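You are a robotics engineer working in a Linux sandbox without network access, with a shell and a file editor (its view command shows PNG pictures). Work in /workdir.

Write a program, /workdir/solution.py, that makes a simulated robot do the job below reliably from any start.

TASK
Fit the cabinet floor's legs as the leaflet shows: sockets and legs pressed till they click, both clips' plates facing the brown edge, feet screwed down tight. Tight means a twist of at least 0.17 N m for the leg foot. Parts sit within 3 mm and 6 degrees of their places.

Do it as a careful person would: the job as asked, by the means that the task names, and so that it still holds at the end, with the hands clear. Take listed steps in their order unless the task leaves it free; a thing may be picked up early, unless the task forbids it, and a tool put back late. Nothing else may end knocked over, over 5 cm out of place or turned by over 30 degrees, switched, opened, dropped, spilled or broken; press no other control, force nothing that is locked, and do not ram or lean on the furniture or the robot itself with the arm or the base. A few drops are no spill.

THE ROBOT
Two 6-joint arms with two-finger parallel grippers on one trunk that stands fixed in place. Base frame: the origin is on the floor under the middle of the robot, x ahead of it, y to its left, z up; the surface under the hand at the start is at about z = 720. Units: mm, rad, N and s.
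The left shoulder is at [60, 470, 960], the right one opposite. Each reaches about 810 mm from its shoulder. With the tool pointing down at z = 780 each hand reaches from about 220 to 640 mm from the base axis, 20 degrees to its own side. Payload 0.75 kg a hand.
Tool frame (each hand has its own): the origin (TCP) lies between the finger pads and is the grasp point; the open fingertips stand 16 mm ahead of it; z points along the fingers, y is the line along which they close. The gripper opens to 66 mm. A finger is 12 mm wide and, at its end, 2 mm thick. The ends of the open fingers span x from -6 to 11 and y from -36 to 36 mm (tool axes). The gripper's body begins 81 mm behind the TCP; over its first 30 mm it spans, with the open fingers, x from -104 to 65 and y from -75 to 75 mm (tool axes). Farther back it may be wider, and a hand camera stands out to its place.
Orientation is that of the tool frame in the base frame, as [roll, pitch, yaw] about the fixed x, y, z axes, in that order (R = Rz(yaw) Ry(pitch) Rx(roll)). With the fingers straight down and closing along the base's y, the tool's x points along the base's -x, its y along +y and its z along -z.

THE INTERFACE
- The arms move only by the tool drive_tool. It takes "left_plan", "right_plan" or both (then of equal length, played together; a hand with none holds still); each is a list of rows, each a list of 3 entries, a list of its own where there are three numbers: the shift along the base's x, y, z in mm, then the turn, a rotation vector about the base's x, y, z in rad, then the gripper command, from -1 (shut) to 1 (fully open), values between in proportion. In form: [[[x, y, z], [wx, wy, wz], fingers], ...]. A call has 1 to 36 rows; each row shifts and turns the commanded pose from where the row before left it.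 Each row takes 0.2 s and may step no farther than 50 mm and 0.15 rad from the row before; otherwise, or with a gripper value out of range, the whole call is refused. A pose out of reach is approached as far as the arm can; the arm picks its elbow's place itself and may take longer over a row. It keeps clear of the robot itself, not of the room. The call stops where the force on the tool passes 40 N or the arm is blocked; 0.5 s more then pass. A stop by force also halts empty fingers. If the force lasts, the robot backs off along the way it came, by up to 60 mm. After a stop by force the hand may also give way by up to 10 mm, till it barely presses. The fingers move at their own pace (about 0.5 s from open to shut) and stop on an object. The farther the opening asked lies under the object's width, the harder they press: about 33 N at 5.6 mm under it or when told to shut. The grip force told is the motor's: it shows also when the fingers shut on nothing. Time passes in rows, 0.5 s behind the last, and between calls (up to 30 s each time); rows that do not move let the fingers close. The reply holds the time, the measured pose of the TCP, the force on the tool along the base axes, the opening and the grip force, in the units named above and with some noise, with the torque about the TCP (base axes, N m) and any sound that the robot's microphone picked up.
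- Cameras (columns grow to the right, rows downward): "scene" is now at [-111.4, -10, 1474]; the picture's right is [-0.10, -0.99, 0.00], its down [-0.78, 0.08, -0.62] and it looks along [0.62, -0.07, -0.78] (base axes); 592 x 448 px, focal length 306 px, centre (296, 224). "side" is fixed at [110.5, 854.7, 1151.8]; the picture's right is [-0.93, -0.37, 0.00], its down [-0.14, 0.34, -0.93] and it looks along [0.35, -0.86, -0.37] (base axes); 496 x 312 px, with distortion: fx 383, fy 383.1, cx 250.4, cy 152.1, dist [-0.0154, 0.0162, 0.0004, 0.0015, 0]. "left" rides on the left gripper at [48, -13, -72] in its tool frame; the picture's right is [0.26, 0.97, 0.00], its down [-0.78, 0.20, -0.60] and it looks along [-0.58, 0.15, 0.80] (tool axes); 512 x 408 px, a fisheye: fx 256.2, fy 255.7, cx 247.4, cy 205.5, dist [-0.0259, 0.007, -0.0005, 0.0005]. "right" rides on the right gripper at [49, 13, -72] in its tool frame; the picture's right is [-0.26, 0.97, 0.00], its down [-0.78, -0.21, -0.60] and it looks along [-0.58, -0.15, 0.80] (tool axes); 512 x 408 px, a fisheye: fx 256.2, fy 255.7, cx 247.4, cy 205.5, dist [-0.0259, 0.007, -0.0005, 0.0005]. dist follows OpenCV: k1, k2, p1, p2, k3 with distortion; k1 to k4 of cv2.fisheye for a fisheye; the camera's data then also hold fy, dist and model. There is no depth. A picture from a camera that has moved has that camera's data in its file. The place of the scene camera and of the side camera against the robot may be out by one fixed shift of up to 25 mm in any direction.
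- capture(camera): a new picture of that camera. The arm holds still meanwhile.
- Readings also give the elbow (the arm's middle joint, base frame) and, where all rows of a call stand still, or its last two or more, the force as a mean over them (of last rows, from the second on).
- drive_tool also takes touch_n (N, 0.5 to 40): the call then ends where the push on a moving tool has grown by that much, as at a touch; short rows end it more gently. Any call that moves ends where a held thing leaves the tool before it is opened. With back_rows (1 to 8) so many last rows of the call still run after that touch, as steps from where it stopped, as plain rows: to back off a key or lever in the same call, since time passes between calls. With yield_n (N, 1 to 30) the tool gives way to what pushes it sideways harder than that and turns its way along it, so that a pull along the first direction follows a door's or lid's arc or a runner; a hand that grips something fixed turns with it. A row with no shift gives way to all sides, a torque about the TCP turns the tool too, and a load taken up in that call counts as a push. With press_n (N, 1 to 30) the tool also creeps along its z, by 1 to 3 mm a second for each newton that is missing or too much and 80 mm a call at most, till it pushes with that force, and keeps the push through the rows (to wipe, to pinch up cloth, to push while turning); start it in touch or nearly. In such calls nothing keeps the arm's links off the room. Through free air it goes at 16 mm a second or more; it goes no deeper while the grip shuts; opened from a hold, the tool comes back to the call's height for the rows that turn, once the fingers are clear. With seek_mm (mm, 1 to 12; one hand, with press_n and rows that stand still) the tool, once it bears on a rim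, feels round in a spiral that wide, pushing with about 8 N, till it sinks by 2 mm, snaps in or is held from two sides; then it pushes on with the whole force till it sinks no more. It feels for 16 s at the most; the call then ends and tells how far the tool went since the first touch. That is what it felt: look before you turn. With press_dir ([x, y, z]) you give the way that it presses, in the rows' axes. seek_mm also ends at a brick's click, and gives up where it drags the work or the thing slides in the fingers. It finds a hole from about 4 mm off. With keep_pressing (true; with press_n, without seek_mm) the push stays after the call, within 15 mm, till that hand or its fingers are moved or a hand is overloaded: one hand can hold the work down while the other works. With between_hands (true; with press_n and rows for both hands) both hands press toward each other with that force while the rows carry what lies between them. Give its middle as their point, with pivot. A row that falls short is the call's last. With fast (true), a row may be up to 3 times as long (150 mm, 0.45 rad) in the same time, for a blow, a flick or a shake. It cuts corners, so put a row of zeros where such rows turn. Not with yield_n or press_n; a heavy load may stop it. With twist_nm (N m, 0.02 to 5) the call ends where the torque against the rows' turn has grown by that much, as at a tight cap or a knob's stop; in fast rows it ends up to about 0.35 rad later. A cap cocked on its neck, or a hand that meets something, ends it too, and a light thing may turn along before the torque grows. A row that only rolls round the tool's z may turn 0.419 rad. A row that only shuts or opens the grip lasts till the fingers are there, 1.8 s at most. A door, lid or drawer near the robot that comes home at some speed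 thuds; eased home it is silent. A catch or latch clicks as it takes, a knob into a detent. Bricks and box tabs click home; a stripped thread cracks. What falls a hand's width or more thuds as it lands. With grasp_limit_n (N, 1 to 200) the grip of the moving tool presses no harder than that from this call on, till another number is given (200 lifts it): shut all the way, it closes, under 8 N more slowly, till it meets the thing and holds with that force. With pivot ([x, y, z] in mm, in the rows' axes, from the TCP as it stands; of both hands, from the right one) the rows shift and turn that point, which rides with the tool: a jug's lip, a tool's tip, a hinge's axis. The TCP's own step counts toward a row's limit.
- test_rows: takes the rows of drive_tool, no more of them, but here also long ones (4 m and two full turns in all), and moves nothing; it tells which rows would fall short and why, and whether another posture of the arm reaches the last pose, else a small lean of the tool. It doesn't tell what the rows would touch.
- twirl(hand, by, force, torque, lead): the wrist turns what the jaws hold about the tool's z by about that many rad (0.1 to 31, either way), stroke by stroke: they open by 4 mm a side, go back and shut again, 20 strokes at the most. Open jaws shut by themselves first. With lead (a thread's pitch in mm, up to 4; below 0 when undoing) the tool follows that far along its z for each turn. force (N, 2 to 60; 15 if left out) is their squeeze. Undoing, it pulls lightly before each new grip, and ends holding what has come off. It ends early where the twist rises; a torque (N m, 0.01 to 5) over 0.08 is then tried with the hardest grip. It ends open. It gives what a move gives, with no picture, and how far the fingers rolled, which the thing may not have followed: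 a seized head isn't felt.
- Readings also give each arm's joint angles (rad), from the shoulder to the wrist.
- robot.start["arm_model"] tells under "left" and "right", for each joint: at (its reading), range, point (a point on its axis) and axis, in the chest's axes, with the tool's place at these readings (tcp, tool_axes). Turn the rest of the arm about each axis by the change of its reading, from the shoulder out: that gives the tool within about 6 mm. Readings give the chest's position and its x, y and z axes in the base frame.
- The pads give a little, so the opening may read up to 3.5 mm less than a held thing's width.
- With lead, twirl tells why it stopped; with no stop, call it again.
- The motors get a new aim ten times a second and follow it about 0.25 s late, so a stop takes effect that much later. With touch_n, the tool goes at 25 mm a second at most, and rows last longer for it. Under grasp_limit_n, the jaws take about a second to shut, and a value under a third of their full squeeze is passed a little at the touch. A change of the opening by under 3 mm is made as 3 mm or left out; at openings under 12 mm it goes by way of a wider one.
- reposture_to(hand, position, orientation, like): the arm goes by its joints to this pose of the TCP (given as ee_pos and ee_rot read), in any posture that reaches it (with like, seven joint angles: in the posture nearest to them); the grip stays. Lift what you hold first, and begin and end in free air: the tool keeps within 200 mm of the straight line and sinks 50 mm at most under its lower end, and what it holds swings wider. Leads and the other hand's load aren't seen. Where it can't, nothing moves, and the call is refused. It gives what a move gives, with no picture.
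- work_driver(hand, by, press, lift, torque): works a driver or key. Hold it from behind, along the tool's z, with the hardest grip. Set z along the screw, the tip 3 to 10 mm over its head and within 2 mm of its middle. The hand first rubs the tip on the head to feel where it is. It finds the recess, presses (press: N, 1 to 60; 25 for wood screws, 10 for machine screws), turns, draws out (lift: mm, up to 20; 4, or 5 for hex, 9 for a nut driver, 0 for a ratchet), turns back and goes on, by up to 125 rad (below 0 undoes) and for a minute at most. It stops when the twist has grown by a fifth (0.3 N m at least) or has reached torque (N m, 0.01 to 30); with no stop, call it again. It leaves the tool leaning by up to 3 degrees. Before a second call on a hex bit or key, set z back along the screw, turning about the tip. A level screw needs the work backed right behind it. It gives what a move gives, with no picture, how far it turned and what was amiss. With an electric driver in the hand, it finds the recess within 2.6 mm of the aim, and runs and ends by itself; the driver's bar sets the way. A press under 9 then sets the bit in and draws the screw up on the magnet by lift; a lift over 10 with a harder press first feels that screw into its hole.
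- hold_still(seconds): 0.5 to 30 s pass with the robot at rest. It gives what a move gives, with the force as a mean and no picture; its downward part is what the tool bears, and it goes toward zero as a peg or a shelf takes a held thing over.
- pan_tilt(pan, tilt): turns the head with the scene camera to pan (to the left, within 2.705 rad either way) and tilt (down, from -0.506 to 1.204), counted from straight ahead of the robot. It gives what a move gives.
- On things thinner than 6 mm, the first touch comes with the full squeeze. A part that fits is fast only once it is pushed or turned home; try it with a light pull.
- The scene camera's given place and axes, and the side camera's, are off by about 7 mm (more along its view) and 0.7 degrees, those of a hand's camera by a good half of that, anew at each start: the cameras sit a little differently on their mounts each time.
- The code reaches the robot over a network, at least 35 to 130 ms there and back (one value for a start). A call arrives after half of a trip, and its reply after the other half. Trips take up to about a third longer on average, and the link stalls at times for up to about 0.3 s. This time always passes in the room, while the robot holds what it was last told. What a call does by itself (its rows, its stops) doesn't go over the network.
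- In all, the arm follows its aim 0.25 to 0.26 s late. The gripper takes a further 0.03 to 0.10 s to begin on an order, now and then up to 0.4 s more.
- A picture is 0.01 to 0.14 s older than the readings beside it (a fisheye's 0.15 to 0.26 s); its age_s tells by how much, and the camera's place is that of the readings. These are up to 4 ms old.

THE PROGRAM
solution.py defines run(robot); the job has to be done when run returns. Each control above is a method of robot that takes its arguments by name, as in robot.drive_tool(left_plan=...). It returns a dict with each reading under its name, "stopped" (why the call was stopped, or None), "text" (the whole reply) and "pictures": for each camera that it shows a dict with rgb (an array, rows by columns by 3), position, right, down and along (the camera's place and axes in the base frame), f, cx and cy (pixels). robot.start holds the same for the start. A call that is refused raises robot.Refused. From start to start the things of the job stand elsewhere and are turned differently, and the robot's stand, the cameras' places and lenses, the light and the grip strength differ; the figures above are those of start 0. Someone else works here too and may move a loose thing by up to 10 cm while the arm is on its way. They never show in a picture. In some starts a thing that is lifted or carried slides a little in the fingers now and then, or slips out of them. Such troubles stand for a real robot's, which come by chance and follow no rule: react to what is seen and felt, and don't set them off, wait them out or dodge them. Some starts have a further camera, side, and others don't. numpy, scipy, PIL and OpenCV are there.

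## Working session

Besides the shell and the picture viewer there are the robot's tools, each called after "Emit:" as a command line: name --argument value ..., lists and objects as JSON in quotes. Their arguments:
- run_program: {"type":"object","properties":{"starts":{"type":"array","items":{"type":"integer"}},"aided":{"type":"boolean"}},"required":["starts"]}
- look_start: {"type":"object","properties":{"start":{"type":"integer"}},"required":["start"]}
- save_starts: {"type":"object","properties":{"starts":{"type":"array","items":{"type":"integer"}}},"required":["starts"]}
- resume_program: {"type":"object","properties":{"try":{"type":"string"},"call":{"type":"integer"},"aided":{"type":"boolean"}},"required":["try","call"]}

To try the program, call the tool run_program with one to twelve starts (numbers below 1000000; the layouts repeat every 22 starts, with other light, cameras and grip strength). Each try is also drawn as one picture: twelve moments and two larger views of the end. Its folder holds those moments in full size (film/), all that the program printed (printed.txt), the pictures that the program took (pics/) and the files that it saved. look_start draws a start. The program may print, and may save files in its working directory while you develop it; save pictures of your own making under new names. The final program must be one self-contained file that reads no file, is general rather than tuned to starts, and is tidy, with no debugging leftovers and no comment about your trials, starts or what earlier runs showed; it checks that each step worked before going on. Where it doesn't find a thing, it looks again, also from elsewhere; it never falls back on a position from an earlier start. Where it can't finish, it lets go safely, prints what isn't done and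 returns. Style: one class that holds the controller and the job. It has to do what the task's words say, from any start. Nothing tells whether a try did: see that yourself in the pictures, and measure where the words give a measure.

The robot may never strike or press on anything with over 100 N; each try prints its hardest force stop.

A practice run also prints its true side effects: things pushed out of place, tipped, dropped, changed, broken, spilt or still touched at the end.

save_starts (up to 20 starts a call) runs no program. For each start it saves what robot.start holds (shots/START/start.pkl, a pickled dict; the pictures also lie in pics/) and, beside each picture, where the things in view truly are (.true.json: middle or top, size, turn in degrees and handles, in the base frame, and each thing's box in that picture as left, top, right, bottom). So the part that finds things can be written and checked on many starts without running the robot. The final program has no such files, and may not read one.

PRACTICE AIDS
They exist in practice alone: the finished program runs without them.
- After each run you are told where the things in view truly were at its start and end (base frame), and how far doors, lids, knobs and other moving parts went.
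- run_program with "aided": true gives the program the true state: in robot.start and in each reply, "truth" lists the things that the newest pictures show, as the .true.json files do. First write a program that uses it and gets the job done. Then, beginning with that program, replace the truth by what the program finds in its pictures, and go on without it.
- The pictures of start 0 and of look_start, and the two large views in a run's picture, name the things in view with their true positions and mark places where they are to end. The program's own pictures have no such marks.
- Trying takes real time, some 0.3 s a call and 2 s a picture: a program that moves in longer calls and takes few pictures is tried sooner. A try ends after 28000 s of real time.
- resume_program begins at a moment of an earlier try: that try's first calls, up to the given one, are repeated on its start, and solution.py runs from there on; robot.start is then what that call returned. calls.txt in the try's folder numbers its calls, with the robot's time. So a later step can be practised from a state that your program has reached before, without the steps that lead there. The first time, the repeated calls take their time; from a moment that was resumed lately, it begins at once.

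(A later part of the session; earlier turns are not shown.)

```bash
cd /workdir; cat src/a_geom.py src/d_control.py
```

```text
"""Fits a cabinet floor's legs: four sockets, four legs, two toe-kick clips and four feet.

Poses are 4 x 4 matrices in the base frame, lengths are in mm. A part's own frame has its z along
the part's axis, pointing up when the part is fitted.
"""
import heapq
from itertools import product
from types import SimpleNamespace as Record

import cv2
import numpy as np
from scipy.optimize import least_squares
from scipy.spatial.transform import Rotation

X, Y, Z = np.eye(3)
DEG = np.pi / 180
FLIP = np.diag([1., -1, -1, 1])


# ---------------------------------------------------------------- geometry

def altered(record, **changes):
    return Record(**{**vars(record), **changes})


def unit(v):
    v = np.asarray(v, float)
    return v / (np.linalg.norm(v, axis=-1, keepdims=True) + 1e-12)


def norm(v):
    return np.linalg.norm(v, axis=-1)


def wrap(angle, period=2 * np.pi):
    return (angle + period / 2) % period - period / 2


def turn(vector):
    return cv2.Rodrigues(np.array(vector, float))[0]


def rotvec(matrix):
    return Rotation.from_matrix(matrix[:3, :3]).as_rotvec()


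def angle_between(a, b):
    return np.arccos(np.clip(unit(a) @ unit(b), -1, 1))


def swing(a, b):
    """The least rotation that takes direction a to direction b."""
    return turn(unit(np.cross(a, b) + 1e-9 * X) * angle_between(a, b))


def pose(position=(0, 0, 0), axes=np.eye(3)):
    T = np.eye(4)
    T[:3, :3], T[:3, 3] = axes, position
    return T


def inverse(T):
    return pose(-T[:3, 3] @ T[:3, :3], T[:3, :3].T)


def apply(T, points):
    return np.asarray(points, float) @ T[:3, :3].T + T[:3, 3]


def shifted(T, by):
    return pose(by) @ T


def spun(angle):
    return pose(axes=turn(angle * Z))


def nudged(T, step):
    """T shifted by step[:3] and turned about its own origin by step[3:], in the outer axes."""
    return pose(T[:3, 3] + step[:3], turn(step[3:]) @ T[:3, :3])


def difference(A, B):
    """The step that nudges B to A."""
    return np.r_[A[:3, 3] - B[:3, 3], rotvec(A[:3, :3] @ B[:3, :3].T)]


def heading_of(v):
    return np.arctan2(v[..., 1], v[..., 0])


def pointing(heading, lean):
    """Tool axes with the fingers leaning from straight down toward a heading, the camera below."""
    return turn(heading * Z) @ turn(-lean * Y) @ np.diag([-1., 1, -1])


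# ---------------------------------------------------------------- the arms

UPPER_ARM, FOREARM, HAND = np.array([60., 0, 300]), 300., 199.7
JOINT_LOW = np.array([-3.05, -1.815, 0.035, -3.05, -1.83, -3.05])
JOINT_HIGH = np.array([3.05, 1.22, 3.107, 3.05, 2.2, 3.05])
PLAY = np.array([0.14, 0.68, 0.32, 0.1, 0.2, 0.12]) * DEG
STIFFNESS = np.array([80., 300, 280, 42, 105, 40]) * 1e3
FLANGE = np.array([[0, 0, 1.], [0, 1, 0], [-1, 0, 0]])


def chain(shoulder, q):
    """The tool's pose, and a point on each joint's axis with its direction."""
    waist = turn(q[0] * Z)
    upper = waist @ turn(q[1] * Y)
    fore = upper @ turn((q[2] - np.pi / 2) * Y)
    rolled = fore @ turn(q[3] * X)
    hand = rolled @ turn(q[4] * Y) @ turn(q[5] * X)
    elbow = shoulder + upper @ UPPER_ARM
    wrist = elbow + fore[:, 0] * FOREARM
    points = np.array([shoulder, shoulder, elbow, wrist, wrist, wrist])
    axes = np.array([Z, upper[:, 1], upper[:, 1], fore[:, 0], rolled[:, 1], hand[:, 0]])
    return pose(wrist + hand[:, 0] * HAND, hand @ FLANGE), points, axes


def forward(shoulder, q):
    return chain(shoulder, q)[0]


def wrist_span(shoulder, T):
    return T[..., :3, 3] - HAND * T[..., :3, 2] - shoulder


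def solve(shoulder, T):
    """Joint angles, elbow up and wrist bent down, for a tool pose or an array of them."""
    wrist, upper = wrist_span(shoulder, T), norm(UPPER_ARM)
    span = np.clip(norm(wrist), 50, upper + FOREARM - 1e-6)
    crank = np.arctan2(UPPER_ARM[0], UPPER_ARM[2])
    at_shoulder = np.arccos((upper ** 2 + span ** 2 - FOREARM ** 2) / (2 * upper * span))
    at_elbow = np.arccos((upper ** 2 + FOREARM ** 2 - span ** 2) / (2 * upper * FOREARM))
    q0 = heading_of(wrist)
    q1 = np.arctan2(norm(wrist[..., :2]), wrist[..., 2]) - at_shoulder - crank
    q2 = np.pi - at_elbow + crank
    along = np.stack([np.cos(q0) * np.sin(q1 + q2), np.sin(q0) * np.sin(q1 + q2), np.cos(q1 + q2)], -1)
    sideways = np.stack([-np.sin(q0), np.cos(q0), 0 * q0], -1)
    M = np.stack([along, sideways, np.cross(along, sideways)], -2) @ T[..., :3, :3] @ FLANGE.T
    return np.stack([q0, q1, q2, np.arctan2(M[..., 1, 0], -M[..., 2, 0]), np.arccos(np.clip(M[..., 0, 0], -1, 1)),
                     np.arctan2(M[..., 0, 1], M[..., 0, 2])], -1)


def droop(shoulder, q):
    """How far the arm's weight bends each joint beyond its command."""
    T, points, _ = chain(shoulder, q)
    outward = np.array([np.cos(q[0]), np.sin(q[0]), 0])
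    elbow, wrist, hand = (np.array([points[2], points[3], points[3] + 85 * T[:3, 2]]) - shoulder) @ outward
    about_shoulder = 9.81 * (0.4 * elbow + 0.35 * (elbow + wrist) + 0.8 * hand)
    about_elbow = 9.81 * (0.35 * (wrist - elbow) + 0.8 * (hand - elbow))
    return np.array([0, about_shoulder / 370e3, about_elbow / 420e3, 0, 0, 0])


def bend(shoulder, q, force, at):
    """How far the commands must lead the joints for the tool to exert a force at a point."""
    _, points, axes = chain(shoulder, q)
    return (np.cross(at - points, force) * axes).sum(1) / STIFFNESS


# ---------------------------------------------------------------- the controller and the job

FLOOR_Z = 750.
FULL_OPENING, STAND_OFF = 66., 55.
WELL_SEEN, SURE = 1.15, 0.45
LEAD, THREAD, TIGHT = 3 / (2 * np.pi), 3.45 * 2 * np.pi, 0.27
SIGHT = unit([0, -0.37, 1])
RUN_UP = np.array([0.7, 2.3, 1.2, 0.8, 1.3, 0.9]) * DEG
HOME = np.array([0.35, -0.55, 1.75, 0, 1.6, 0])
SURVEYS = (((-150, 100, 0), (-150, 400, 0), (-80, 520, 90), (130, 500, 90), (170, 330, 0), (0, 400, -90), (0, 250, -90),
            (20, 90, 0)),
           ((40, 60, -45), (-170, 40, 0), (-170, 250, 20), (-130, 470, 0), (20, 520, 0), (0, 330, 0), (190, 470, 0),
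            (170, 270, -60)))
SPARE_SPOTS = [np.array([x, y, 0.]) for x in (-65, -15, 35) for y in (-80, -40, 0, 40, 80)]


class LegFitter:

    def __init__(self, robot):
        self.robot = robot
        self.arms = [self.make_arm('left', 1), self.make_arm('right', -1)]
        self.floor = self.rough_floor = None
        self.sightings, self.calibration = [], np.zeros(30)
        self.leaflet, self.loose, self.last_seen = None, [], []
        self.places = [Record(kind=kind, hole=hole, local=pose(HOLES[hole] + kind.seat * Z), arm=self.arms[hole % 2],
                              filled=False, done=False)
                       for kind in KINDS for hole in (3, 1, 2, 0) if kind is not CLIP or HOLES[hole, 0] < 0]
        self.take_in(robot.start)

    def make_arm(self, name, side):
        start = self.robot.start
        shoulder = np.round(np.add(start['arm_model'][name]['point'][1], start['chest position']))
        camera = Rotation.from_matrix([[0.256 * side, -0.776, -0.5765], [0.9667, 0.2055 * side, 0.1527 * side],
                                       [0, -0.5963, 0.8028]]).as_matrix()
        mount = pose([48.8, -13 * side, -72.1], camera)
        return Record(name=name, side=side, shoulder=shoulder, mount=mount, nominal_mount=mount, fingers=None,
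                      offsets=np.zeros(6), lead=np.zeros(6), grip=FULL_OPENING, held=None, parked=False, whites=[])

    # ------------------------------------------------------------ moving

    def take_in(self, reply):
        for arm in self.arms:
            axes = Rotation.from_euler('xyz', reply[arm.name + '_ee_rot']).as_matrix()
            arm.q = solve(arm.shoulder, pose(reply[arm.name + '_ee_pos'], axes))
            arm.force = np.array(reply[arm.name + '_ft_force'], float)
            arm.opening = float(reply[arm.name + '_opening'])
        return reply

    def tool(self, arm):
        """Where the tool truly is, as far as the calibration knows."""
        return forward(arm.shoulder, arm.q + arm.offsets)

    def posture(self, arm, T):
        """The joint readings at which the tool has this pose."""
        return solve(arm.shoulder, T) - arm.offsets

    def strain(self, arm, T):
        """How awkward a tool pose is for the arm (for each of an array of them); inf where it must not go."""
        q, span = self.posture(arm, T), norm(wrist_span(arm.shoulder, T))
        slack = np.stack([(594 - span) / 40, (span - 200) / 60, (q[..., 4] - 0.24) / 0.3, (2.3 - np.abs(q[..., 3])) / 0.8,
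                          (q - JOINT_LOW - 0.12).min(-1) / 0.3, (JOINT_HIGH - q - 0.12).min(-1) / 0.3])
        return np.where(slack.min(0) < 0, np.inf, (np.maximum(1 - slack, 0) ** 2).sum(0))

    def drive(self, arm, rows, **options):
        arm.parked = False
        for first in range(0, len(rows), 36):
            before = self.tool(arm)
            reply = self.take_in(self.robot.drive_tool(**{arm.name + '_plan': rows[first:first + 36]}, **options))
            if arm.held and (arm.opening < arm.held.width - 8 or 'left the tool' in (reply['stopped'] or '')):
                self.last_seen, name = [self.tool(arm)[:3, 3], before[:3, 3]], arm.held.kind.name
                arm.held, arm.lead = None, np.zeros(6)
                raise RuntimeError(f'the {name} slipped out of the fingers')
            if reply['stopped']:
                break
        return reply

    def rows_between(self, arm, aim, goal, count=1):
        """Rows, count or more, that take the commanded joints straight from one aim to another."""
        while True:
            poses = [forward(arm.shoulder, q) for q in np.linspace(aim, goal, count + 1)]
            steps = np.array([difference(b, a) for a, b in zip(poses, poses[1:])])
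            excess = max(norm(steps[:, :3]).max() / 36, norm(steps[:, 3:]).max() / 0.13,
                         np.abs(goal - aim).max() / count / 0.13)
            if excess <= 1:
                return [[s[:3].tolist(), s[3:].tolist(), arm.grip / FULL_OPENING * 2 - 1] for s in steps]
            count = int(count * excess) + 1

    def still(self, arm, count=1):
        return [[[0, 0, 0], [0, 0, 0], arm.grip / FULL_OPENING * 2 - 1]] * count

    def follow(self, arm, postures, rest=1, **options):
        """Drives through postures, with each joint's command leading it by its play and its droop."""
        start, lead = arm.q, np.clip(arm.lead, -PLAY, PLAY)
        reached, aim, rows = start, self.aim_of(arm), []
        for q in postures:
            moves = np.abs(q - reached) > 0.04 * DEG
            lead, reached = np.where(moves, np.sign(q - reached) * PLAY, lead), np.where(moves, q, reached)
            goal = reached - droop(arm.shoulder, q) + lead
            rows += self.rows_between(arm, aim, goal)
            aim = goal
        reply = self.drive(arm, rows + self.still(arm, rest), **options)
        went = (np.abs(arm.q - start) > 0.25 * DEG) & (np.sign(arm.q - start) == np.sign(lead))
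        lead = np.where(went, lead, np.clip(aim - arm.q + droop(arm.shoulder, arm.q), -PLAY, PLAY))
        arm.lead = np.zeros(6) if reply['stopped'] else lead
        return reply

    def aim_of(self, arm):
        """The joints' present commands."""
        return arm.q - droop(arm.shoulder, arm.q) + arm.lead

    def steer(self, arm, stages, rest=1, **options):
        """Takes the joints' commands through stages, each an aim and the least number of rows to it. For use in touch."""
        aim, rows = self.aim_of(arm), []
        for goal, count in stages:
            rows += self.rows_between(arm, aim, goal, count)
            aim = goal
        reply = self.drive(arm, rows + self.still(arm, rest), **options)
        arm.lead = np.zeros(6) if reply['stopped'] else aim - arm.q + droop(arm.shoulder, arm.q)
        return reply

    def bear(self, arm, goal, force, at, count=3):
        """Aims at a pose while pushing at a point: each joint's command leads by as much as the force bends it."""
        q = self.posture(arm, goal)
        lead = bend(arm.shoulder, q, force, at)
        return self.steer(arm, [(q - droop(arm.shoulder, q) + lead + PLAY * np.tanh(lead / PLAY), count)], 2)

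    def home_in(self, arm, goal, tip, within=0.5, tries=7):
        """Comes down to a pose with slow run-ups, till a point of the tool is close to its mark.

        Each joint arrives the way it turns in a descent, so that the tool can go on down without swerving.
        """
        q = self.posture(arm, goal)
        way = np.where(self.posture(arm, shifted(goal, -Z)) < q, -1, 1)
        aim = q - droop(arm.shoulder, q) + way * PLAY
        for attempt in range(tries):
            back = aim - way * RUN_UP
            self.steer(arm, [(np.where(np.arange(6) == 1, back, self.aim_of(arm)), 2), (back, 2), (aim, 9)])
            error = apply(self.tool(arm), tip) - apply(goal, tip)
            if (norm(error[:2]) < within + 0.06 * attempt and abs(error[2]) < 1.4
                    and norm(difference(self.tool(arm), goal)[3:]) < 0.8 * DEG):
                break
            aim = aim + max(0.85 ** (attempt + 1), 0.6) * (q - arm.q)

    def sink(self, arm, by, rows):
        """Lowers the commands, and with them the tool or its push."""
        q = self.posture(arm, shifted(self.tool(arm), -by * Z))
        return self.steer(arm, [(q - droop(arm.shoulder, q) + arm.lead, rows)])

    def line(self, arm, goal, step=10.):
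        """Postures along the straight way to a pose."""
        start = self.tool(arm)
        way = difference(goal, start)
        count = int(max(norm(way[:3]), norm(way[3:]) * 200) / step) + 1
        return self.posture(arm, np.array([nudged(start, way * (k + 1) / count) for k in range(count)]))

    def glide(self, arm, goal, rest=1):
        return self.follow(arm, self.line(arm, goal), rest)

    def obstacles(self, without=None):
        bodies = [(BENCH, self.floor), ([self.leaflet.solid], self.floor @ self.leaflet.local)]
        bodies += [(place.kind.solids, self.floor @ place.local) for place in self.places
                   if place.filled and place is not without]
        return solid_set(bodies + [(part.kind.solids, part.T) for part in self.loose if part is not without])

    def room(self, obstacles, poses, opening, load=None):
        """The spare room around the hand, and what it holds, at each of some tool poses."""
        points, needed = hand_points(opening)
        if load is not None:
            points = np.r_[points, apply(load.T, load.kind.skin)]
            needed = np.r_[needed, np.zeros(len(load.kind.skin))]
        poses = np.asarray(poses)
        placed = points @ poses[:, :3, :3].transpose(0, 2, 1) + poses[:, None, :3, 3]
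        return np.concatenate([(distances(obstacles, batch.reshape(-1, 3)).reshape(len(batch), -1) - needed).min(1)
                               for batch in np.array_split(placed, len(placed) // 12 + 1)])

    def travel(self, arm, goal, rest=2):
        """Goes to a pose in the open, lifting the arm at the shoulder no more than the way needs."""
        ends = np.array([arm.q, goal if np.ndim(goal) == 1 else self.posture(arm, goal)])
        obstacles, best = self.obstacles(), (-np.inf, None)

        def tools(postures):
            return [forward(arm.shoulder, q + arm.offsets) for q in postures]

        def room_at(postures):
            return self.room(obstacles, tools(postures), max(arm.opening, arm.grip), arm.held).min()

        where = np.array([T[:3, 3] - arm.shoulder for T in tools(ends)])
        wanted = np.array([min(room_at([q]) - 1, 18) for q in ends])
        for rise in (0, 25, 50, 75, 100, 130, 170, 220):
            lifted = ends.copy()
            lifted[:, 1] -= np.maximum(where[:, 2].min() + rise - where[:, 2], 0) / norm(where[:, :2])
            count = int(np.abs(lifted[1] - lifted[0]) @ [500, 500, 400, 150, 200, 100] / 20) + 2
            spare = min(room_at(np.linspace(ends[0], lifted[0], 6)) - wanted[0],
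                        room_at(np.linspace(ends[1], lifted[1], 6)) - wanted[1],
                        room_at(np.linspace(*lifted, count)) - (wanted.min() if count < 5 else 16))
            if spare > best[0]:
                best = spare, lifted
            if spare >= 0:
                break
        way = [q for q, end in zip(best[1], ends) if norm(q - end) > 0.01 for _ in range(2)]
        if self.follow(arm, way + [ends[1]], rest)['stopped']:
            raise RuntimeError(f'the {arm.name} arm was stopped on its way')

    def settle(self, arm, goal, within=0.8, tries=5):
        """Corrects the tool's pose till it is close to the goal. Returns how far off it stays."""
        q = self.posture(arm, goal)
        for attempt in range(tries + 1):
            error = difference(self.tool(arm), goal)
            error = np.hypot(norm(error[:3]), 60 * norm(error[3:]))
            if error < within or attempt == tries:
                return error
            self.follow(arm, [q])

    def set_fingers(self, arm, opening, **options):
        arm.grip = float(np.clip(opening, 0, FULL_OPENING))
        return self.drive(arm, self.still(arm), **options)

    def park(self, arm):
        if not arm.parked:
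            home, arm.grip = HOME * [arm.side, 1, 1, 1, 1, 1], FULL_OPENING
            self.follow(arm, [home], rest=0) if self.floor is None else self.travel(arm, home, rest=0)
            arm.parked = True

    def other(self, arm):
        return self.arms[arm.side > 0]

    # ------------------------------------------------------------ seeing

    def look(self, arm):
        """A picture from the hand's camera, with the fingers masked out."""
        view = make_view(self.robot.capture(camera=arm.name)['pictures'][arm.name])
        view.q, view.tool = arm.q, self.tool(arm)
        view.T = view.tool @ arm.mount
        view.bare = view.clear.copy()
        for side in (1, -1):
            for corners in finger_hulls(arm.opening, side):
                hide(view, apply(view.tool, corners))
        return view

    def find_mount(self, arm, view):
        """Finds how the camera sits on the hand from where it sees the open fingers."""
        shape = Record(outline=finger_outline, opening=arm.opening)
        bare = altered(view, clear=view.bare, T=arm.mount)
        spread = [6, 6, 6, 0.5 * DEG, 0.5 * DEG, 0.5 * DEG]
        fits = [fit_pose([bare], shape, pose((np.array(at) - 1) * 5.), spread, (12, 8, 5, 3, 2, 2), pose())
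                for at in np.ndindex(3, 3, 3)]
        return max(fits, key=lambda fit: fit.score)

    def assembly(self):
        return floor_shape([(place.kind, place.local) for place in self.places if place.done])

    def sight_floor(self, view, rough):
        """The floor's pose as this picture shows it."""
        shape = self.assembly()
        if not rough:
            return fit_pose([view], shape, self.floor, [4, 4, 4, DEG, DEG, DEG], (6, 4, 3, 2, 2))
        found = search_floor(view, self.floor, 60, np.arange(-9, 10, 3) * DEG)
        spread = [30, 30, 30, 6 * DEG, 6 * DEG, 6 * DEG]
        fits = [fit_pose([view], shape, start, spread, (reach, reach, 10, 7, 5, 3, 2, 2))
                for start in (found, self.floor) for reach in (10, 20)]
        return max(fits, key=lambda fit: fit.agrees.sum())

    def note_sighting(self, arm, view, fit):
        """Keeps a sight of the floor for the calibration, weighted by how well it fixes each direction."""
        lever = np.eye(6)
        lever[:3, 3:] = np.cross(fit.T[:3, 3] - view.T[:3, 3], np.eye(3))
        unmodelled = lever @ np.diag([0.7] * 3 + [0.15 * DEG] * 3) ** 2 @ lever.T
        covariance = np.linalg.inv(fit.information + np.diag([1e-3] * 3 + [50] * 3)) + unmodelled
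        self.sightings.append(Record(arm=arm, q=view.q, seen=inverse(view.T) @ fit.T,
                                     weight=np.linalg.inv(np.linalg.cholesky(covariance))))

    def adjust(self):
        """Fits the floor's pose, the joints' offsets and the cameras' mounts to all sightings."""
        spread = np.r_[15, 15, 1.5, 1e-6, 1e-6, 3 * DEG, ([2 * DEG] * 6 + [5] * 3 + [0.4 * DEG] * 3) * 2]

        def misfits(x):
            values = (x * spread).reshape(5, 6)
            self.floor, errors = nudged(self.rough_floor, values[0]), [x]
            for arm, offsets, mount in zip(self.arms, values[1::2], values[2::2]):
                arm.offsets, arm.mount = offsets, nudged(arm.nominal_mount, mount)
                if arm.fingers is not None:
                    errors.append(difference(arm.mount @ arm.fingers, pose()) / ([0.3] * 3 + [0.6 * DEG] * 3))
            for s in self.sightings:
                floor = forward(s.arm.shoulder, s.q + s.arm.offsets) @ s.arm.mount @ s.seen
                errors.append(s.weight @ difference(floor, self.floor))
            return np.concatenate(errors)

        self.calibration = least_squares(misfits, self.calibration, loss='soft_l1', f_scale=2., xtol=1e-4).x
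        return misfits(self.calibration)

    def find_floor(self):
        """Finds the floor roughly with the scene camera, turning the head if need be."""
        level = pose([480, 0, FLOOR_Z])
        for pan, tilt in ((0, 0.95), (0.3, 0.8), (-0.3, 0.8)):
            self.robot.pan_tilt(pan=pan, tilt=tilt)
            view = make_view(self.robot.capture(camera='scene')['pictures']['scene'])
            found = search_floor(view, level, 200, np.arange(-24, 25, 3) * DEG)
            fit = fit_pose([view], floor_shape(), found, [20, 20, 20, 0.7 * DEG, 0.7 * DEG, 3 * DEG], (6, 4, 3, 2, 2))
            if fit.score > 0.35:
                self.rough_floor = self.floor = pose([*fit.T[:2, 3], FLOOR_Z]) @ spun(heading_of(fit.T[:, 0]))
                self.find_leaflet(view, fit.T)
                return True
        return False

    def find_leaflet(self, view, floor):
        """Notes where the leaflet leans behind the floor; unless it is seen, a wider space is kept clear."""
        starts = [pose([172, y, -25], turn(-60 * DEG * Y)) for y in range(-80, 81, 16)]
        best = max((fit_pose([view], LEAFLET, floor @ start, [6, 12, 3, DEG, DEG, DEG], (5, 3, 2)) for start in starts),
                   key=lambda fit: fit.score)
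        seen = best.score > 0.45
        half = 216 if seen else 280
        self.leaflet = Record(solid=block([-8, -half, -60], [305, half, 6]),
                              local=inverse(floor) @ best.T if seen else starts[5])

    def calibrate(self, arm):
        """Looks at the floor from several postures to learn how the arm's readings are off."""
        good = 0
        for x, y, z, heading, lean in ((-50, 110, 110, -20, 0), (-60, 90, 70, 25, 25), (-70, 130, 60, -80, 35),
                                       (0, 140, 60, -20, 35), (-60, 150, 50, 70, 10), (-50, 100, 50, -110, 15),
                                       (10, 170, 90, -45, 25), (-90, 170, 45, 20, 45), (-80, 150, 130, -30, 0),
                                       (-100, 130, 80, 0, 15), (-70, 180, 80, -60, 10)):
            goal = self.floor @ pose([x, y * arm.side, z], pointing(heading * arm.side * DEG, lean * DEG))
            if np.isinf(self.strain(arm, goal)) or good >= 7:
                continue
            self.travel(arm, goal)
            view = self.look(arm)
            if arm.fingers is None:
                fingers = self.find_mount(arm, view)
                if fingers.score > 0.6:
                    arm.fingers = inverse(arm.mount) @ fingers.T
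            fit = self.sight_floor(view, rough=good < 3)
            if fit.score > 0.5 and fit.count > 80:
                good += 1
                self.note_sighting(arm, view, fit)
                self.adjust()
                arm.whites.append(white_of(view, fit.T))
        return good >= 4 and arm.fingers is not None

    def vantage(self, arm, target, distance, headings, leans):
        """The least awkward tool pose from which the camera sees a point above the fingers, or None."""
        sight = arm.mount[:3, :3] @ SIGHT
        options = [(pointing(heading, lean), 0.3 * abs(wrap(heading - headings[0])) + 0.5 * abs(lean - leans[0]))
                   for heading in headings for lean in leans]
        poses = np.array([pose(target - axes @ (arm.mount[:3, 3] + distance * sight), axes) for axes, _ in options])
        costs, obstacles = self.strain(arm, poses) + [cost for _, cost in options], self.obstacles()
        for k in np.argsort(costs)[:np.isfinite(costs).sum()]:
            if self.room(obstacles, [poses[k]], FULL_OPENING)[0] > 12:
                return poses[k]
        return None
```

```bash
cd /workdir; cat src/e_stock.py src/f_plan.py
```

```text
    # ------------------------------------------------------------ keeping track of the loose parts

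    def take_stock(self, arm):
        """Takes a picture and brings the list of loose parts up to date with it."""
        view = self.look(arm)
        sheet = apply(self.leaflet.local, corners_of(self.leaflet.solid.low * [1, 1, 0], self.leaflet.solid.high))
        hide(view, apply(self.floor, np.r_[sheet, sheet * [1, 1, 0] + TABLE_LEVEL * Z]))
        for place in self.places:
            if place.filled:
                hide(view, apply(self.floor @ place.local, place.kind.skin[::3] * 1.15))
        maps = colour_maps(view, self.floor, np.median(arm.whites, 0))
        found = find_parts(view, self.floor, maps)
        self.loose = [part for part in self.loose if not is_gone(view, self.floor, maps, part)
                      or any(norm(part.T[:3, 3] - new.T[:3, 3]) < 25 for new in found)]
        for new in found:
            part = min(self.loose, key=lambda old: norm(old.T[:3, 3] - new.T[:3, 3]), default=None)
            if part is None or norm(part.T[:3, 3] - new.T[:3, 3]) > 30:
                part = altered(new)
                self.loose.append(part)
            self.merge(part, new)
            if part.kind is LEG and new.kind is LEG and new.quality > 0.9:
                self.note_open_end(part, bore_evidence(view, new.T) * np.sign(new.T[:3, 2] @ part.T[:3, 2]))
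        return view

    def merge(self, part, new):
        """Takes a new sight of a part over if it is the better one, keeping what is known of the way round it lies."""
        T = new.T
        if new.kind is CLIP and T[2, 2] < 0 or new.kind is LEG and T[:3, 2] @ part.T[:3, 2] < 0:
            T = T @ FLIP
        same = (new.kind is part.kind and norm(T[:3, 3] - part.T[:3, 3]) < 15
                and angle_between(T[:3, 2], part.T[:3, 2]) < 42 * DEG)
        if same and new.kind is not CLIP and (part.known or new.kind is not SOCKET):
            T = pose(T[:3, 3], swing(part.T[:3, 2], T[:3, 2]) @ part.T[:3, :3])
        if new.quality >= part.quality:
            part.kind, part.T, part.quality, part.known = new.kind, T, new.quality, part.known * same

    def note_open_end(self, leg, evidence):
        leg.known += evidence
        if leg.known < 0:
            leg.T, leg.known = leg.T @ FLIP, -leg.known

    def look_at(self, target, distance, headings, leans=(0, -15, 15, 30, 45)):
        """Takes stock from a view of a point, with the hand that is better placed for it."""
        for arm in sorted(self.arms, key=lambda arm: norm(arm.shoulder - target)):
            goal = self.vantage(arm, target, distance, np.array(headings), np.array(leans) * DEG)
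            if goal is not None:
                self.park(self.other(arm))
                arm.grip = FULL_OPENING
                self.travel(arm, goal)
                return self.take_stock(arm)
        return None

    def examine(self, part, attempt):
        """Looks closely at a part, at a leg along its length, and from another side at each attempt."""
        if part.kind is LEG and abs(part.T[2, 2]) < 0.7:
            along = heading_of(part.T[:, 2]) + attempt * np.pi
            headings = along + np.array([0, 20, -20, 180, 160, 200, 40, -40, 140, 220]) * DEG
            self.look_at(part.T[:3, 3], 170, headings, (25, 35, 15))
        else:
            self.look_at(part.T[:3, 3], 180, (0, 1.2, -1.2)[attempt % 3] + np.array([0, 30, -30, 60, -60, 90, -90]) * DEG)

    def clear_doubts(self):
        """Looks again at whatever was seen only poorly, and forgets it if it doesn't show."""
        for attempt in range(2):
            for part in list(self.loose):
                if part.quality < WELL_SEEN and self.is_loose(part):
                    self.examine(part, attempt)
        self.loose = [part for part in self.loose if part.quality > 0.7]

    def is_loose(self, part):
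        return any(part is other for other in self.loose)

    def shortfall(self, kinds=KINDS):
        return sum(max(sum(place.kind is kind and not place.filled for place in self.places)
                       - sum(part.kind is kind for part in self.loose), 0) for kind in kinds)

    def search(self, kinds=KINDS, thorough=False):
        """Looks for missing parts: first where they were last seen, then over the whole table from two sets of views."""
        nearby = [(np.r_[point[:2], FLOOR_Z - 10], heading) for heading in (0, -1.2, 1.2) for point in self.last_seen]
        tours = [[(apply(self.floor, [x, y * side, -20]), heading * side * DEG) for side in (1, -1) for x, y, heading in spots]
                 for spots in SURVEYS]
        self.last_seen = []
        for tour in [nearby] + tours:
            for target, heading in tour:
                if not thorough and not self.shortfall(kinds):
                    self.clear_doubts()
                    if not self.shortfall(kinds):
                        return
                self.look_at(target, 280, heading + np.array([0, 15, -15, 30, -30, 50, -50]) * DEG)
            if tour:
                self.clear_doubts()
                thorough = False

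    # ------------------------------------------------------------ planning

    def effort(self, arm, T, rise):
        """The cost of working at tool poses, from which the hand must also be able to back away and to rise."""
        backed, raised = T @ pose(-STAND_OFF * Z), shifted(T, rise * Z)
        lean, slant = np.arccos(np.clip(-T[..., 2, 2], -1, 1)), np.abs(T[..., 2, 1])
        cost = self.strain(arm, T) + (self.strain(arm, backed) + self.strain(arm, raised)) / 2
        return np.where((lean < 72 * DEG) & (slant < 0.55), cost + (lean / (55 * DEG)) ** 4 + (slant / 0.4) ** 2, np.inf)

    def tightness(self, obstacles, poses, width):
        """The cost of going in along the fingers to each of some tool poses, and the opening to do it with."""
        costs, openings = [], np.minimum(width + np.array([18, 11]), FULL_OPENING)
        for opening, surcharge in zip(openings, (0, 0.5)):
            room = np.min([self.room(obstacles, poses @ pose(-back * Z), opening) for back in (0, 14, 32, STAND_OFF)], 0)
            costs.append(np.where(room > -1.5, surcharge + 0.1 * np.maximum(4 - room, 0) ** 2, np.inf))
        return np.min(costs, 0), openings[np.argmin(costs, 0)]

    def holds(self, arm, part, wanted):
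        """The holds that an arm can take on a loose part, of those wanted, or the one that it has on the part it holds."""
        if part is arm.held:
            return Record(T=inverse(part.T)[None], width=np.array([part.width]), cost=np.zeros(1), opening=np.zeros(1))
        grasps, obstacles = part.kind.grasps, self.obstacles(without=part)
        poses = part.T @ grasps.T
        cost, opening = np.where(wanted, grasps.cost + self.effort(arm, poses, 40), np.inf), np.zeros(len(poses))
        for width in set(grasps.width[np.isfinite(cost)]):
            chosen = np.isfinite(cost) & (grasps.width == width)
            surcharge, opening[chosen] = self.tightness(obstacles, poses[chosen], width)
            cost[chosen] += surcharge
        keep = np.isfinite(cost)
        return Record(T=grasps.T[keep], width=grasps.width[keep], cost=cost[keep], opening=opening[keep])

    def routes(self, arm, part, holds, goals, costs, limit=150):
        """Yields ways to bring a part to a goal, cheapest first. goals and costs have a row a goal and a column a hold."""
        obstacles, costs = self.obstacles(without=part), costs + holds.cost
        order = np.argsort(costs, axis=None)[:min(np.isfinite(costs).sum(), limit)]
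        queue = [(costs.flat[k], k, False) for k in order]
        while queue:
            cost, k, checked = heapq.heappop(queue)
            row, column = np.unravel_index(k, costs.shape)
            if checked:
                yield Record(cost=cost, arm=arm, part=part, grasp=holds.T[column], width=holds.width[column],
                             opening=holds.opening[column], goal=goals[row, column], row=row)
                continue
            cost += self.tightness(obstacles, (goals[row, column] @ holds.T[column])[None], holds.width[column])[0][0]
            if np.isfinite(cost):
                heapq.heappush(queue, (cost, k, True))

    def fitting_costs(self, place, grasps, any_spin=False):
        """The poses in which a part fits a place, and the cost of setting it there with each of some grasps."""
        kind = place.kind
        goals = np.array([self.floor @ place.local @ spun(spin * DEG) for spin in (FINE_ROUND if any_spin else kind.fits)])
        goals = np.repeat(goals[:, None], len(grasps), 1)
        return goals, self.effort(place.arm, goals @ grasps, kind.entry + 15)

    def plan_fitting(self, part, place):
        """The best way to take a part straight to its place, or None."""
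        middle, any_spin = apply(self.floor, place.local[:3, 3]), part.kind is SOCKET and not part.known
        if any(other is not part and norm(other.T[:2, 3] - middle[:2]) < 45 for other in self.loose):
            return None
        holds = self.holds(place.arm, part, np.isfinite(self.fitting_costs(place, part.kind.grasps.T, any_spin)[1].min(0)))
        if not len(holds.T):
            return None
        goals, costs = self.fitting_costs(place, holds.T, any_spin)
        if any_spin:
            costs = costs + 2 * np.isinf(costs).mean(0) + 0.3 * np.isin(FINE_ROUND, SOCKET.fits, invert=True)[:, None]
        return next(self.routes(place.arm, part, holds, goals, costs), None)

    def plan_put(self, arm, part, place):
        """The best way to lay a part on the floor so that it can then be fitted, or at least lies better; or None."""
        kind, holds = part.kind, self.holds(arm, part, True)
        if not len(holds.T):
            return None
        others = [other.T[:2, 3] for other in self.loose if other is not part]
        others += [apply(self.floor, other.local[:3, 3])[:2] for other in self.places if other.filled]
        spots = [spot for spot in apply(self.floor, SPARE_SPOTS) if all(norm(spot[:2] - other) > 80 for other in others)]
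        tilt_now = angle_between((self.tool(arm) @ part.T if part is arm.held else part.T)[:3, 2], Z)
        level = np.array([spun(np.pi / 2 - heading_of(T[:, 1])) for T in holds.T])
        best = None
        for put, rest in kind.puts:
            any_spin = kind is SOCKET and (put > 0 or not part.known)
            onward = kind.grasps.cost + self.fitting_costs(place, kind.grasps.T, any_spin)[1].min(0)
            usable = np.isfinite(onward)
            bases = np.array([pose(spot) @ spun(heading * DEG) for spot in spots for heading in FINE_ROUND]).reshape(-1, 4, 4)
            lying = bases @ resting(kind.skin, turn(rest * DEG * Y))
            onward = (self.effort(place.arm, lying[:, None] @ kind.grasps.T[usable], 40) + onward[usable]).min(1, initial=np.inf)
            onward = np.minimum(onward, 15 + rest / 20 if rest * DEG < tilt_now - 25 * DEG else np.inf)
            lying, bases, onward = (values[np.isfinite(onward)] for values in (lying, bases, onward))
            spins = [level, level @ spun(np.pi)] if put else [level * 0 + np.eye(4)]
            goals = np.concatenate([(bases @ resting(kind.skin, turn(put * DEG * Y)))[:, None] @ spin for spin in spins])
            costs = self.effort(arm, goals @ holds.T, 40) + np.tile(onward, len(spins))[:, None] + (put - rest) / 30
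            tried = set()
            for route in self.routes(arm, part, holds, goals, costs, 400):
                row = route.row % len(bases)
                if best and route.cost >= best.cost or len(tried) >= 8:
                    break
                if row not in tried and (onward[row] >= 15 or self.could_fit(part, lying[row], not any_spin, place)):
                    best = route
                tried.add(row)
        return best

    def could_fit(self, part, T, known, place):
        """Whether a part could be taken straight to its place if it lay at T."""
        loose, moved = self.loose, Record(kind=part.kind, T=T, known=known)
        self.loose = [other for other in loose if other is not part]
        route = self.plan_fitting(moved, place)
        self.loose = loose
        return route is not None

    def plan_next(self, place):
        """The best loose part for a place and the way to take it: straight there, or else by way of the floor."""
        parts = [part for part in self.loose if part.kind is place.kind]
        routes = [route for route in (self.plan_fitting(part, place) for part in parts) if route]
        if not routes or min(route.cost for route in routes) > 9:
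            routes += filter(None, (self.plan_put(arm, part, place) for part in parts for arm in self.arms))
        return min(routes, key=lambda route: route.cost + 2 * route.part.misses, default=None)
```

```bash
cd /workdir; cat src/g_job.py
```

```text
    # ------------------------------------------------------------ handling parts

    def pick(self, route):
        """Takes a part. Returns False if it turns out to lie otherwise than the plan assumed."""
        arm, part = route.arm, route.part
        kind, planned = part.kind, part.T
        self.park(self.other(arm))
        arm.grip = route.opening
        self.travel(arm, planned @ route.grasp @ pose(-STAND_OFF * Z))
        part.quality = min(part.quality, 1.)
        view = self.take_stock(arm)
        if not self.is_loose(part) or part.kind is not kind:
            self.last_seen = [planned[:3, 3]]
            return False
        if kind is SOCKET and not part.known:
            part.T = pose(part.T[:3, 3], swing(planned[:3, 2], part.T[:3, 2]) @ planned[:3, :3])
        fit = fit_pose([view], kind, part.T, [3, 3, 3, 4 * DEG, 4 * DEG, 4 * DEG], (8, 5, 3, 2, 2))
        if fit.score < 0.4:
            part.quality = 0.5
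            return False
        part.T, part.quality = fit.T, max(part.quality, WELL_SEEN)
        goal, change = part.T @ route.grasp, difference(part.T, planned)
        if (norm(change[:3]) > 12 or norm(change[3:]) > 12 * DEG or np.isinf(self.strain(arm, goal))
                or self.room(self.obstacles(without=part), [goal, goal @ pose(-15 * Z)], route.opening).min() < -3):
            return False
        self.glide(arm, goal @ pose(-28 * Z))
        self.glide(arm, goal)
        self.settle(arm, goal, 1.1, 3)
        self.set_fingers(arm, 0, grasp_limit_n=200)
        if not route.width - 4.5 < arm.opening < route.width + 2:
            part.quality, part.misses = 0.5, part.misses + 1
            self.let_go(arm, route.opening)
            return False
        self.loose = [other for other in self.loose if other is not part]
        arm.held = Record(kind=kind, T=inverse(route.grasp), width=route.width, known=part.known * (kind is LEG))
        self.glide(arm, shifted(self.tool(arm), 40 * Z))
        return True

    def let_go(self, arm, opening, back=STAND_OFF):
        """Opens the fingers and draws the hand back along them."""
        arm.held = None
        self.set_fingers(arm, opening)
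        self.glide(arm, self.tool(arm) @ pose(-back * Z), 2)

    def check_hold(self, arm):
        """Takes a picture and finds how the held part lies in the fingers, where it may have slid."""
        view, held = self.look(arm), arm.held
        own, shape = altered(view, T=arm.mount), close_up(held.kind)
        spread = np.diag([4, 0.8, 4, 1.5 * DEG, 6 * DEG, 1.5 * DEG]) ** 2
        spread[3:, 3:] += np.outer(held.T[:3, 2], held.T[:3, 2]) * (6 * DEG * (held.kind is CLIP)) ** 2
        fit = fit_pose([own], shape, held.T, spread, (10, 7, 5, 3, 2, 2))
        slides = [np.array([x, 0, z, 0, pitch * DEG, 0]) for x, z, pitch in product((-6, 0, 6), (-6, 0, 6), (-14, 0, 14))]
        rival = max((fit_pose([own], shape, nudged(held.T, slide), spread, (12, 8, 5, 3, 2, 2)) for slide in slides),
                    key=lambda fit: fit.score)
        fit = rival if rival.score > fit.score + 0.05 else fit
        if fit.score > 0.3:
            held.T = fit.T
        hide(view, apply(view.tool @ held.T, held.kind.skin[::2] * 1.04))
        return view

    def put_down(self, route):
        """Lays the held part on the floor."""
        arm, part = route.arm, route.arm.held
        self.travel(arm, shifted(route.goal @ inverse(part.T), 22 * Z))
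        self.check_hold(arm)
        goal = route.goal @ inverse(part.T)
        self.glide(arm, shifted(goal, 4 * Z))
        self.settle(arm, shifted(goal, 4 * Z), 1.5, 2)
        self.glide(arm, shifted(goal, -0.5 * Z), 2)
        self.loose.append(loose_part(part.kind, self.tool(arm) @ part.T, 0.8, part.known))
        self.last_seen = [route.goal[:3, 3]]
        self.let_go(arm, part.width + 14)
        self.take_stock(arm)

    def find_pegs(self, arm):
        """Shows the held socket to the other hand's camera, side on against the white floor, to see where its pegs are."""
        viewer, held, obstacles = self.other(arm), arm.held, self.obstacles()
        self.check_hold(arm)
        spins, best = np.array([spun(spin * DEG) for spin in FINE_ROUND]), (np.inf,)
        for spot, heading, slope in product(SPARE_SPOTS[:10], (90, 70, 50), (40, 55)):
            sight = pointing(arm.side * heading * DEG, slope * DEG)
            middle = apply(self.floor, spot) - sight[:, 2] * 70 / np.cos(slope * DEG)
            shown = pose(middle, turn(arm.side * heading * DEG * Z) @ turn((82 - slope) * DEG * Y)) @ spins @ inverse(held.T)
            axes = pointing(arm.side * heading * DEG, (slope - 16) * DEG)
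            seeing = pose(middle - axes @ (viewer.mount[:3, 3] + 165 * viewer.mount[:3, :3] @ SIGHT), axes)
            costs = self.strain(arm, shown)
            cost = self.strain(viewer, seeing) + np.sort(costs)[5] + (spot[1] / 120) ** 2
            if cost < best[0] and self.room(obstacles, [seeing], FULL_OPENING)[0] > 10:
                best = cost, seeing, shown, costs
        if np.isinf(best[0]):
            raise RuntimeError("the socket can't be shown to the other hand")
        _, seeing, shown, costs = best
        costs = np.where(self.room(obstacles, shown, arm.opening, held) > 10, costs, np.inf)
        preference = 0.3 * np.abs(self.posture(arm, shown)[:, 5] - arm.q[5])
        for attempt in range(4):
            choice = (costs + preference).argmin()
            if np.isinf(costs[choice]):
                break
            self.travel(arm, shown[choice])
            if attempt == 0:
                self.travel(viewer, seeing)
            view = self.look(viewer)
            pegs = sight_pegs(view, self.tool(arm) @ held.T)
            held.T = held.T @ spun(pegs.spin)
            if pegs.clear and pegs.doubt < 1.2 * DEG:
                held.known = 1.
                break
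            line = np.einsum('nij,j->ni', shown[:, :3, :3], held.T[:3, 1])
            askew = np.arccos(np.abs(line @ unit(shown[choice][:3, 3] - view.T[:3, 3])))
            preference, costs[choice] = ((askew - 45 * DEG) / (15 * DEG)) ** 2, np.inf
        self.park(viewer)
        return held.known > 0

    # ------------------------------------------------------------ fitting

    def locate_floor(self, view):
        """The floor's pose as a picture shows it, or as last known. The floor may slide a little as it is worked on."""
        fit = self.sight_floor(view, rough=False)
        if fit.score < 0.6:
            fit = max(fit, fit_pose([view], self.assembly(), self.floor, [10, 10, 3, DEG, DEG, 3 * DEG], (24, 16, 10, 6, 4, 3, 2)),
                      key=lambda fit: fit.score)
        if fit.score < 0.45 or fit.count < 25:
            return self.floor
        slide = difference(fit.T, self.floor) * [1, 1, 0, 0, 0, 1]
        if fit.score > 0.65 and norm(slide[:2]) + 150 * abs(slide[5]) > 3:
            self.floor = nudged(self.floor, slide)
        return fit.T

    def align(self, place, spin):
        """Hovers over a place, and returns the tool's pose at which the held part would be home."""
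        arm, hover = place.arm, (place.kind.entry + 7) * Z
        goal = self.floor @ place.local @ spin @ inverse(arm.held.T)
        for _ in range(4):
            self.glide(arm, shifted(goal, hover), 2)
            floor = self.locate_floor(self.check_hold(arm))
            goal = floor @ place.local @ spin @ inverse(arm.held.T)
            if np.isinf(self.strain(arm, shifted(goal, hover))):
                return None
            change = difference(shifted(goal, hover), self.tool(arm))
            if norm(change[:3]) < 4 and norm(change[3:]) < 2.5 * DEG:
                break
        return goal

    def height_over(self, arm, goal):
        """How far the held part is above where it would be with the tool at a goal."""
        return (self.tool(arm) @ arm.held.T - goal @ arm.held.T)[2, 3]

    def push(self, arm, goal, force):
        """Pushes the held part straight down from where it is, keeping it upright."""
        part = pose((self.tool(arm) @ arm.held.T)[:3, 3], (goal @ arm.held.T)[:3, :3])
        return self.bear(arm, part @ inverse(arm.held.T), -force * Z, part[:3, 3])

    def insert(self, place, spin):
        """Lowers the held part into its place. Returns the tool's pose at home, or None if the part doesn't go in."""
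        arm, kind = place.arm, place.kind
        self.travel(arm, shifted(self.floor @ place.local @ spin @ inverse(arm.held.T), (kind.entry + 24) * Z), 0)
        for offset in ((0, 0), (0, 0), (0.9, 0), (-0.9, 0), (0, 0.9), (0, -0.9)):
            goal = self.align(place, spin)
            if goal is None:
                break
            goal = shifted(goal, [*offset, 0])
            self.home_in(arm, shifted(goal, (kind.entry + 2.5) * Z), apply(arm.held.T, kind.skin[:, 2].min() * Z))
            self.sink(arm, 7, 7)
            for hopeless in (2, -1.2):
                if -2.7 < self.height_over(arm, goal) - kind.entry < hopeless:
                    self.sink(arm, 3, 3)
            if self.height_over(arm, goal) < kind.entry - 2.5:
                return goal
            self.push(arm, goal, 0)
        self.glide(arm, shifted(self.tool(arm), 25 * Z))
        return None

    def press_home(self, arm, goal):
        """Presses the held part down, harder and harder, till it clicks."""
        self.follow(arm, self.line(arm, shifted(goal, min(self.height_over(arm, goal), 5) * Z), 3))
        for force in (6, 11, 16, 21, 26, 30, 34):
            reply = self.push(arm, goal, force)
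            clicked = 'snap' in (reply.get('heard') or '')
            if clicked or reply['stopped'] or self.height_over(arm, goal) < -5:
                break
        self.push(arm, goal, 0)
        return clicked

    def slide_down(self, arm, goal):
        """Slides the held clip down its leg till it is on the socket."""
        for height in (38, 26, 14, 5, 0.5):
            self.follow(arm, self.line(arm, shifted(goal, height * Z), 3))
            if self.height_over(arm, goal) > height + 6:
                return False
        return True

    def inspect(self, place):
        """Takes a picture of a fitted part, and returns how it is off its place, in the floor's axes, or None."""
        view = self.look(place.arm)
        expected = self.locate_floor(view) @ place.local
        fit = fit_pose([view], close_up(place.kind), expected, [2, 2, 4, 3 * DEG, 3 * DEG, 6 * DEG], (10, 6, 4, 3, 2, 2))
        return difference(inverse(expected) @ fit.T, pose()) if fit.score > 0.3 else None

    def fit_held(self, place):
        """Fits the part in the hand to its place. Returns False if the part has to be taken anew."""
        arm, kind = place.arm, place.kind
        if kind is SOCKET and not arm.held.known and not self.find_pegs(arm):
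            return False
        route = self.plan_fitting(arm.held, place)
        goal = route and self.insert(place, inverse(self.floor @ place.local) @ route.goal)
        if goal is None:
            return False
        if kind is FOOT:
            place.filled = True
            return True
        home = self.slide_down(arm, goal) if kind is CLIP else self.press_home(arm, goal)
        if not home:
            self.follow(arm, self.line(arm, shifted(goal, (kind.entry + 20) * Z), 3))
            return False
        place.filled = place.done = True
        self.let_go(arm, arm.held.width + 13, 70 if kind is CLIP else STAND_OFF)
        if kind is CLIP:
            self.square_clip(place)
        else:
            self.inspect(place)
        return True

    # ------------------------------------------------------------ screwing

    def sweep(self, place, hold):
        """The headings of the foot between which a hold can turn it clockwise in one stroke."""
        arm, middle = place.arm, self.floor @ place.local
        radial = heading_of(middle[:3, 3] - arm.shoulder) - heading_of(middle[:, 0]) - heading_of(hold[:, 1]) + np.pi / 2
        angles = radial + np.arange(90, -91, -5) * DEG
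        poses = np.array([middle @ spun(angle) @ hold for angle in angles])
        fine = (self.room(self.obstacles(without=place), poses, FULL_OPENING) > 2) & (self.strain(arm, poses) < 1.5)
        fine &= self.strain(arm, shifted(poses, FOOT.entry * Z)) < 1.5
        runs = np.split(angles, np.flatnonzero(np.diff(fine)) + 1)[int(not fine[0])::2]
        return max(((run[0], run[-1]) for run in runs), key=lambda ends: ends[0] - ends[1], default=(0, 0))

    def orbit(self, arm, axis, hold, start, end, sink=0., step=0.1, **options):
        """Takes the tool round the z of a pose."""
        count = int(abs(end - start) / step) + 1
        poses = [axis @ pose(-sink * share * Z) @ spun(start + (end - start) * share) @ hold
                 for share in np.arange(1, count + 1) / count]
        return self.follow(arm, self.posture(arm, np.array(poses)), **options)

    def sight_foot(self, place, foot):
        """Takes a picture, and returns the pose of a foot that stands in its leg and its height above its seat."""
        view = self.look(place.arm)
        fit = fit_pose([view], FOOT, foot, [2, 2, 3, DEG, DEG, DEG], (12, 8, 5, 3, 2, 2))
        foot = fit.T if fit.score > 0.4 else foot
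        hide(view, apply(foot, FOOT.skin[::2] * 1.04))
        seat = self.locate_floor(view) @ place.local
        offset = apply(inverse(seat), foot[:3, 3])
        return seat @ pose(offset * [0.6, 0.6, 1]), offset[2]

    def stroke(self, arm, foot, hold, first, last, gently):
        """Grips the foot, turns it, lets go and turns back. Returns the angle turned and whether the twist ended it."""
        upright, start = hold[2, 2] < -0.999, foot @ spun(first) @ hold
        error = difference(self.tool(arm), start)
        if (norm(error[:2]) if upright else abs(error[:3] @ start[:3, 1])) > 0.9 or norm(error[:3]) > 2.2:
            self.home_in(arm, start, apply(inverse(hold), 8 * Z), 0.6, 5)
        axis = self.tool(arm) @ inverse(spun(first) @ hold) if upright else foot
        self.set_fingers(arm, 0, grasp_limit_n=20)
        if abs(arm.opening - 48.5) > 3:
            raise RuntimeError('the foot is not where it should be')
        grip = inverse(axis @ spun(first)) @ self.tool(arm)
        reply = self.orbit(arm, axis, grip, first, last, LEAD * (first - last), 0.05 if gently else 0.1, twist_nm=TIGHT)
        angle = wrap(-heading_of((inverse(axis @ spun(first)) @ self.tool(arm) @ inverse(grip))[:, 0]) - 1.5) + 1.5
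        self.set_fingers(arm, 62)
        self.orbit(arm, shifted(axis, -LEAD * angle * Z), hold, first - angle, first, rest=2)
        return angle, bool(reply['stopped'])

    def screw_down(self, place):
        """Turns a foot that stands in its leg, stroke by stroke, till it is down and tight."""
        arm, holds = place.arm, [grasp(8, 0, lean * DEG, PAD * [lean > 0, 1, 1]) for lean in range(0, 46, 5)]
        sweeps = [self.sweep(place, hold) for hold in holds]
        choice = np.argmax([first - last - 7.5 * DEG * k for k, (first, last) in enumerate(sweeps)])
        (first, last), hold = sweeps[choice], holds[choice]
        foot, turned, stops = self.floor @ place.local @ pose(LEAD * THREAD * Z), 0, 0
        self.let_go(arm, FULL_OPENING, 35)
        self.travel(arm, foot @ spun(first) @ hold @ pose(-35 * Z), 1)
        self.glide(arm, foot @ spun(first) @ hold, 2)
        for _ in range(int(2 * THREAD / max(first - last, 0.5))):
            foot, height = self.sight_foot(place, foot)
            if stops >= (2 if turned > 0.96 * THREAD else 4):
                place.done = height < 3.5
                break
            angle, stopped = self.stroke(arm, foot, hold, first, last, turned + first - last > 0.9 * THREAD)
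            stops = 0 if not stopped else stops + 1 if angle < 25 * DEG else 1
            foot, turned = shifted(foot, -LEAD * angle * Z), turned + angle
        self.let_go(arm, FULL_OPENING, 45)

    # ------------------------------------------------------------ turning the clips

    def sight_clip(self, place):
        """Takes a picture, and returns a fitted clip's place and how far the clip is turned from it (None if unseen)."""
        view = self.look(place.arm)
        seat = self.locate_floor(view) @ place.local
        spread = [1, 1, 1.5, 1.5 * DEG, 1.5 * DEG, 8 * DEG]
        fit = max((fit_pose([view], CLIP, seat @ spun(spin * DEG), spread, (8, 5, 3, 2, 2)) for spin in range(-40, 41, 8)),
                  key=lambda fit: fit.score)
        spin = heading_of((inverse(seat) @ fit.T)[:, 0])
        return pose(fit.T[:3, 3], seat[:3, :3]), spin if fit.score > 0.4 else None

    def square_clip(self, place):
        """Turns a fitted clip by its plate till that faces the brown edge. Returns whether it does."""
        arm, hold = place.arm, PLATE @ grasp(1, 0, 35 * DEG)
        self.park(self.other(arm))
        arm.grip = 56
        self.travel(arm, self.floor @ place.local @ hold @ pose(-35 * Z))
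        for attempt in range(4):
            seat, spin = self.sight_clip(place)
            if spin is None or abs(spin) < 2.5 * DEG or attempt == 3:
                break
            self.glide(arm, seat @ spun(spin) @ hold @ pose(-20 * Z))
            self.glide(arm, seat @ spun(spin) @ hold)
            self.home_in(arm, seat @ spun(spin) @ hold, PAD)
            self.set_fingers(arm, 0, grasp_limit_n=8)
            self.orbit(arm, seat, inverse(seat @ spun(spin)) @ self.tool(arm), spin, 0, step=0.02, rest=2)
            self.let_go(arm, 56, 35)
        return spin is not None and abs(spin) < 5 * DEG

    # ------------------------------------------------------------ the job

    def advance(self, place):
        """Takes one step toward filling a place. Returns False if no way is left."""
        kind = place.kind
        holder = next((arm for arm in self.arms if arm.held), None)
        if place.filled:
            self.screw_down(place)
        elif holder:
            if not (holder is place.arm and self.fit_held(place)):
                route = self.plan_put(holder, holder.held, place)
                if route is None:
                    return False
                self.put_down(route)
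        else:
            self.clear_doubts()
            if self.shortfall([kind]):
                self.search([kind])
            route = self.plan_next(place)
            if route is None:
                return False
            if kind is LEG and route.part.known < SURE:
                self.examine(route.part, route.part.looks)
                route.part.looks += 1
            else:
                self.pick(route)
        return True

    def recover(self):
        """Brings the hands into the open after a setback."""
        for arm in self.arms:
            if not arm.parked:
                if not arm.held:
                    self.set_fingers(arm, FULL_OPENING)
                self.glide(arm, shifted(self.tool(arm), 45 * Z))

    def set_up(self):
        for arm in self.arms:
            self.park(arm)
        if not self.find_floor():
            return False
        for arm in self.arms:
            self.park(self.other(arm))
            if not self.calibrate(arm):
                return False
        self.search(thorough=True)
        return True

    def persist(self, place, step):
        """Repeats a step of the work on a place till the place is done or no way is left."""
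        for _ in range(24):
            try:
                if place.done or not step(place):
                    break
            except (RuntimeError, self.robot.Refused) as setback:
                print(f'Setback: {setback}.')
                self.recover()
        return place.done

    def finish_clip(self, place):
        place.done = self.square_clip(place)
        return False

    def stand_down(self):
        """Lays down whatever is still held and parks the arms."""
        for arm in self.arms:
            if arm.held:
                spot = apply(self.floor, -(self.tool(arm)[2, :3] @ apply(arm.held.T, arm.held.kind.skin).T).min() * Z)
                self.travel(arm, pose(spot + 25 * Z, self.tool(arm)[:3, :3]))
                self.glide(arm, pose(spot, self.tool(arm)[:3, :3]), 2)
                self.let_go(arm, FULL_OPENING)
            self.park(arm)

    def run(self):
        if self.set_up() and all(self.persist(place, self.advance) for place in self.places):
            for place in self.places:
                if place.kind is CLIP:
                    place.done = False
                    self.persist(place, self.finish_clip)
        self.stand_down()
        left = [place.kind.name for place in self.places if not place.done]
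        print('Not done: ' + ', '.join(left) if left else 'All parts are fitted.')
```

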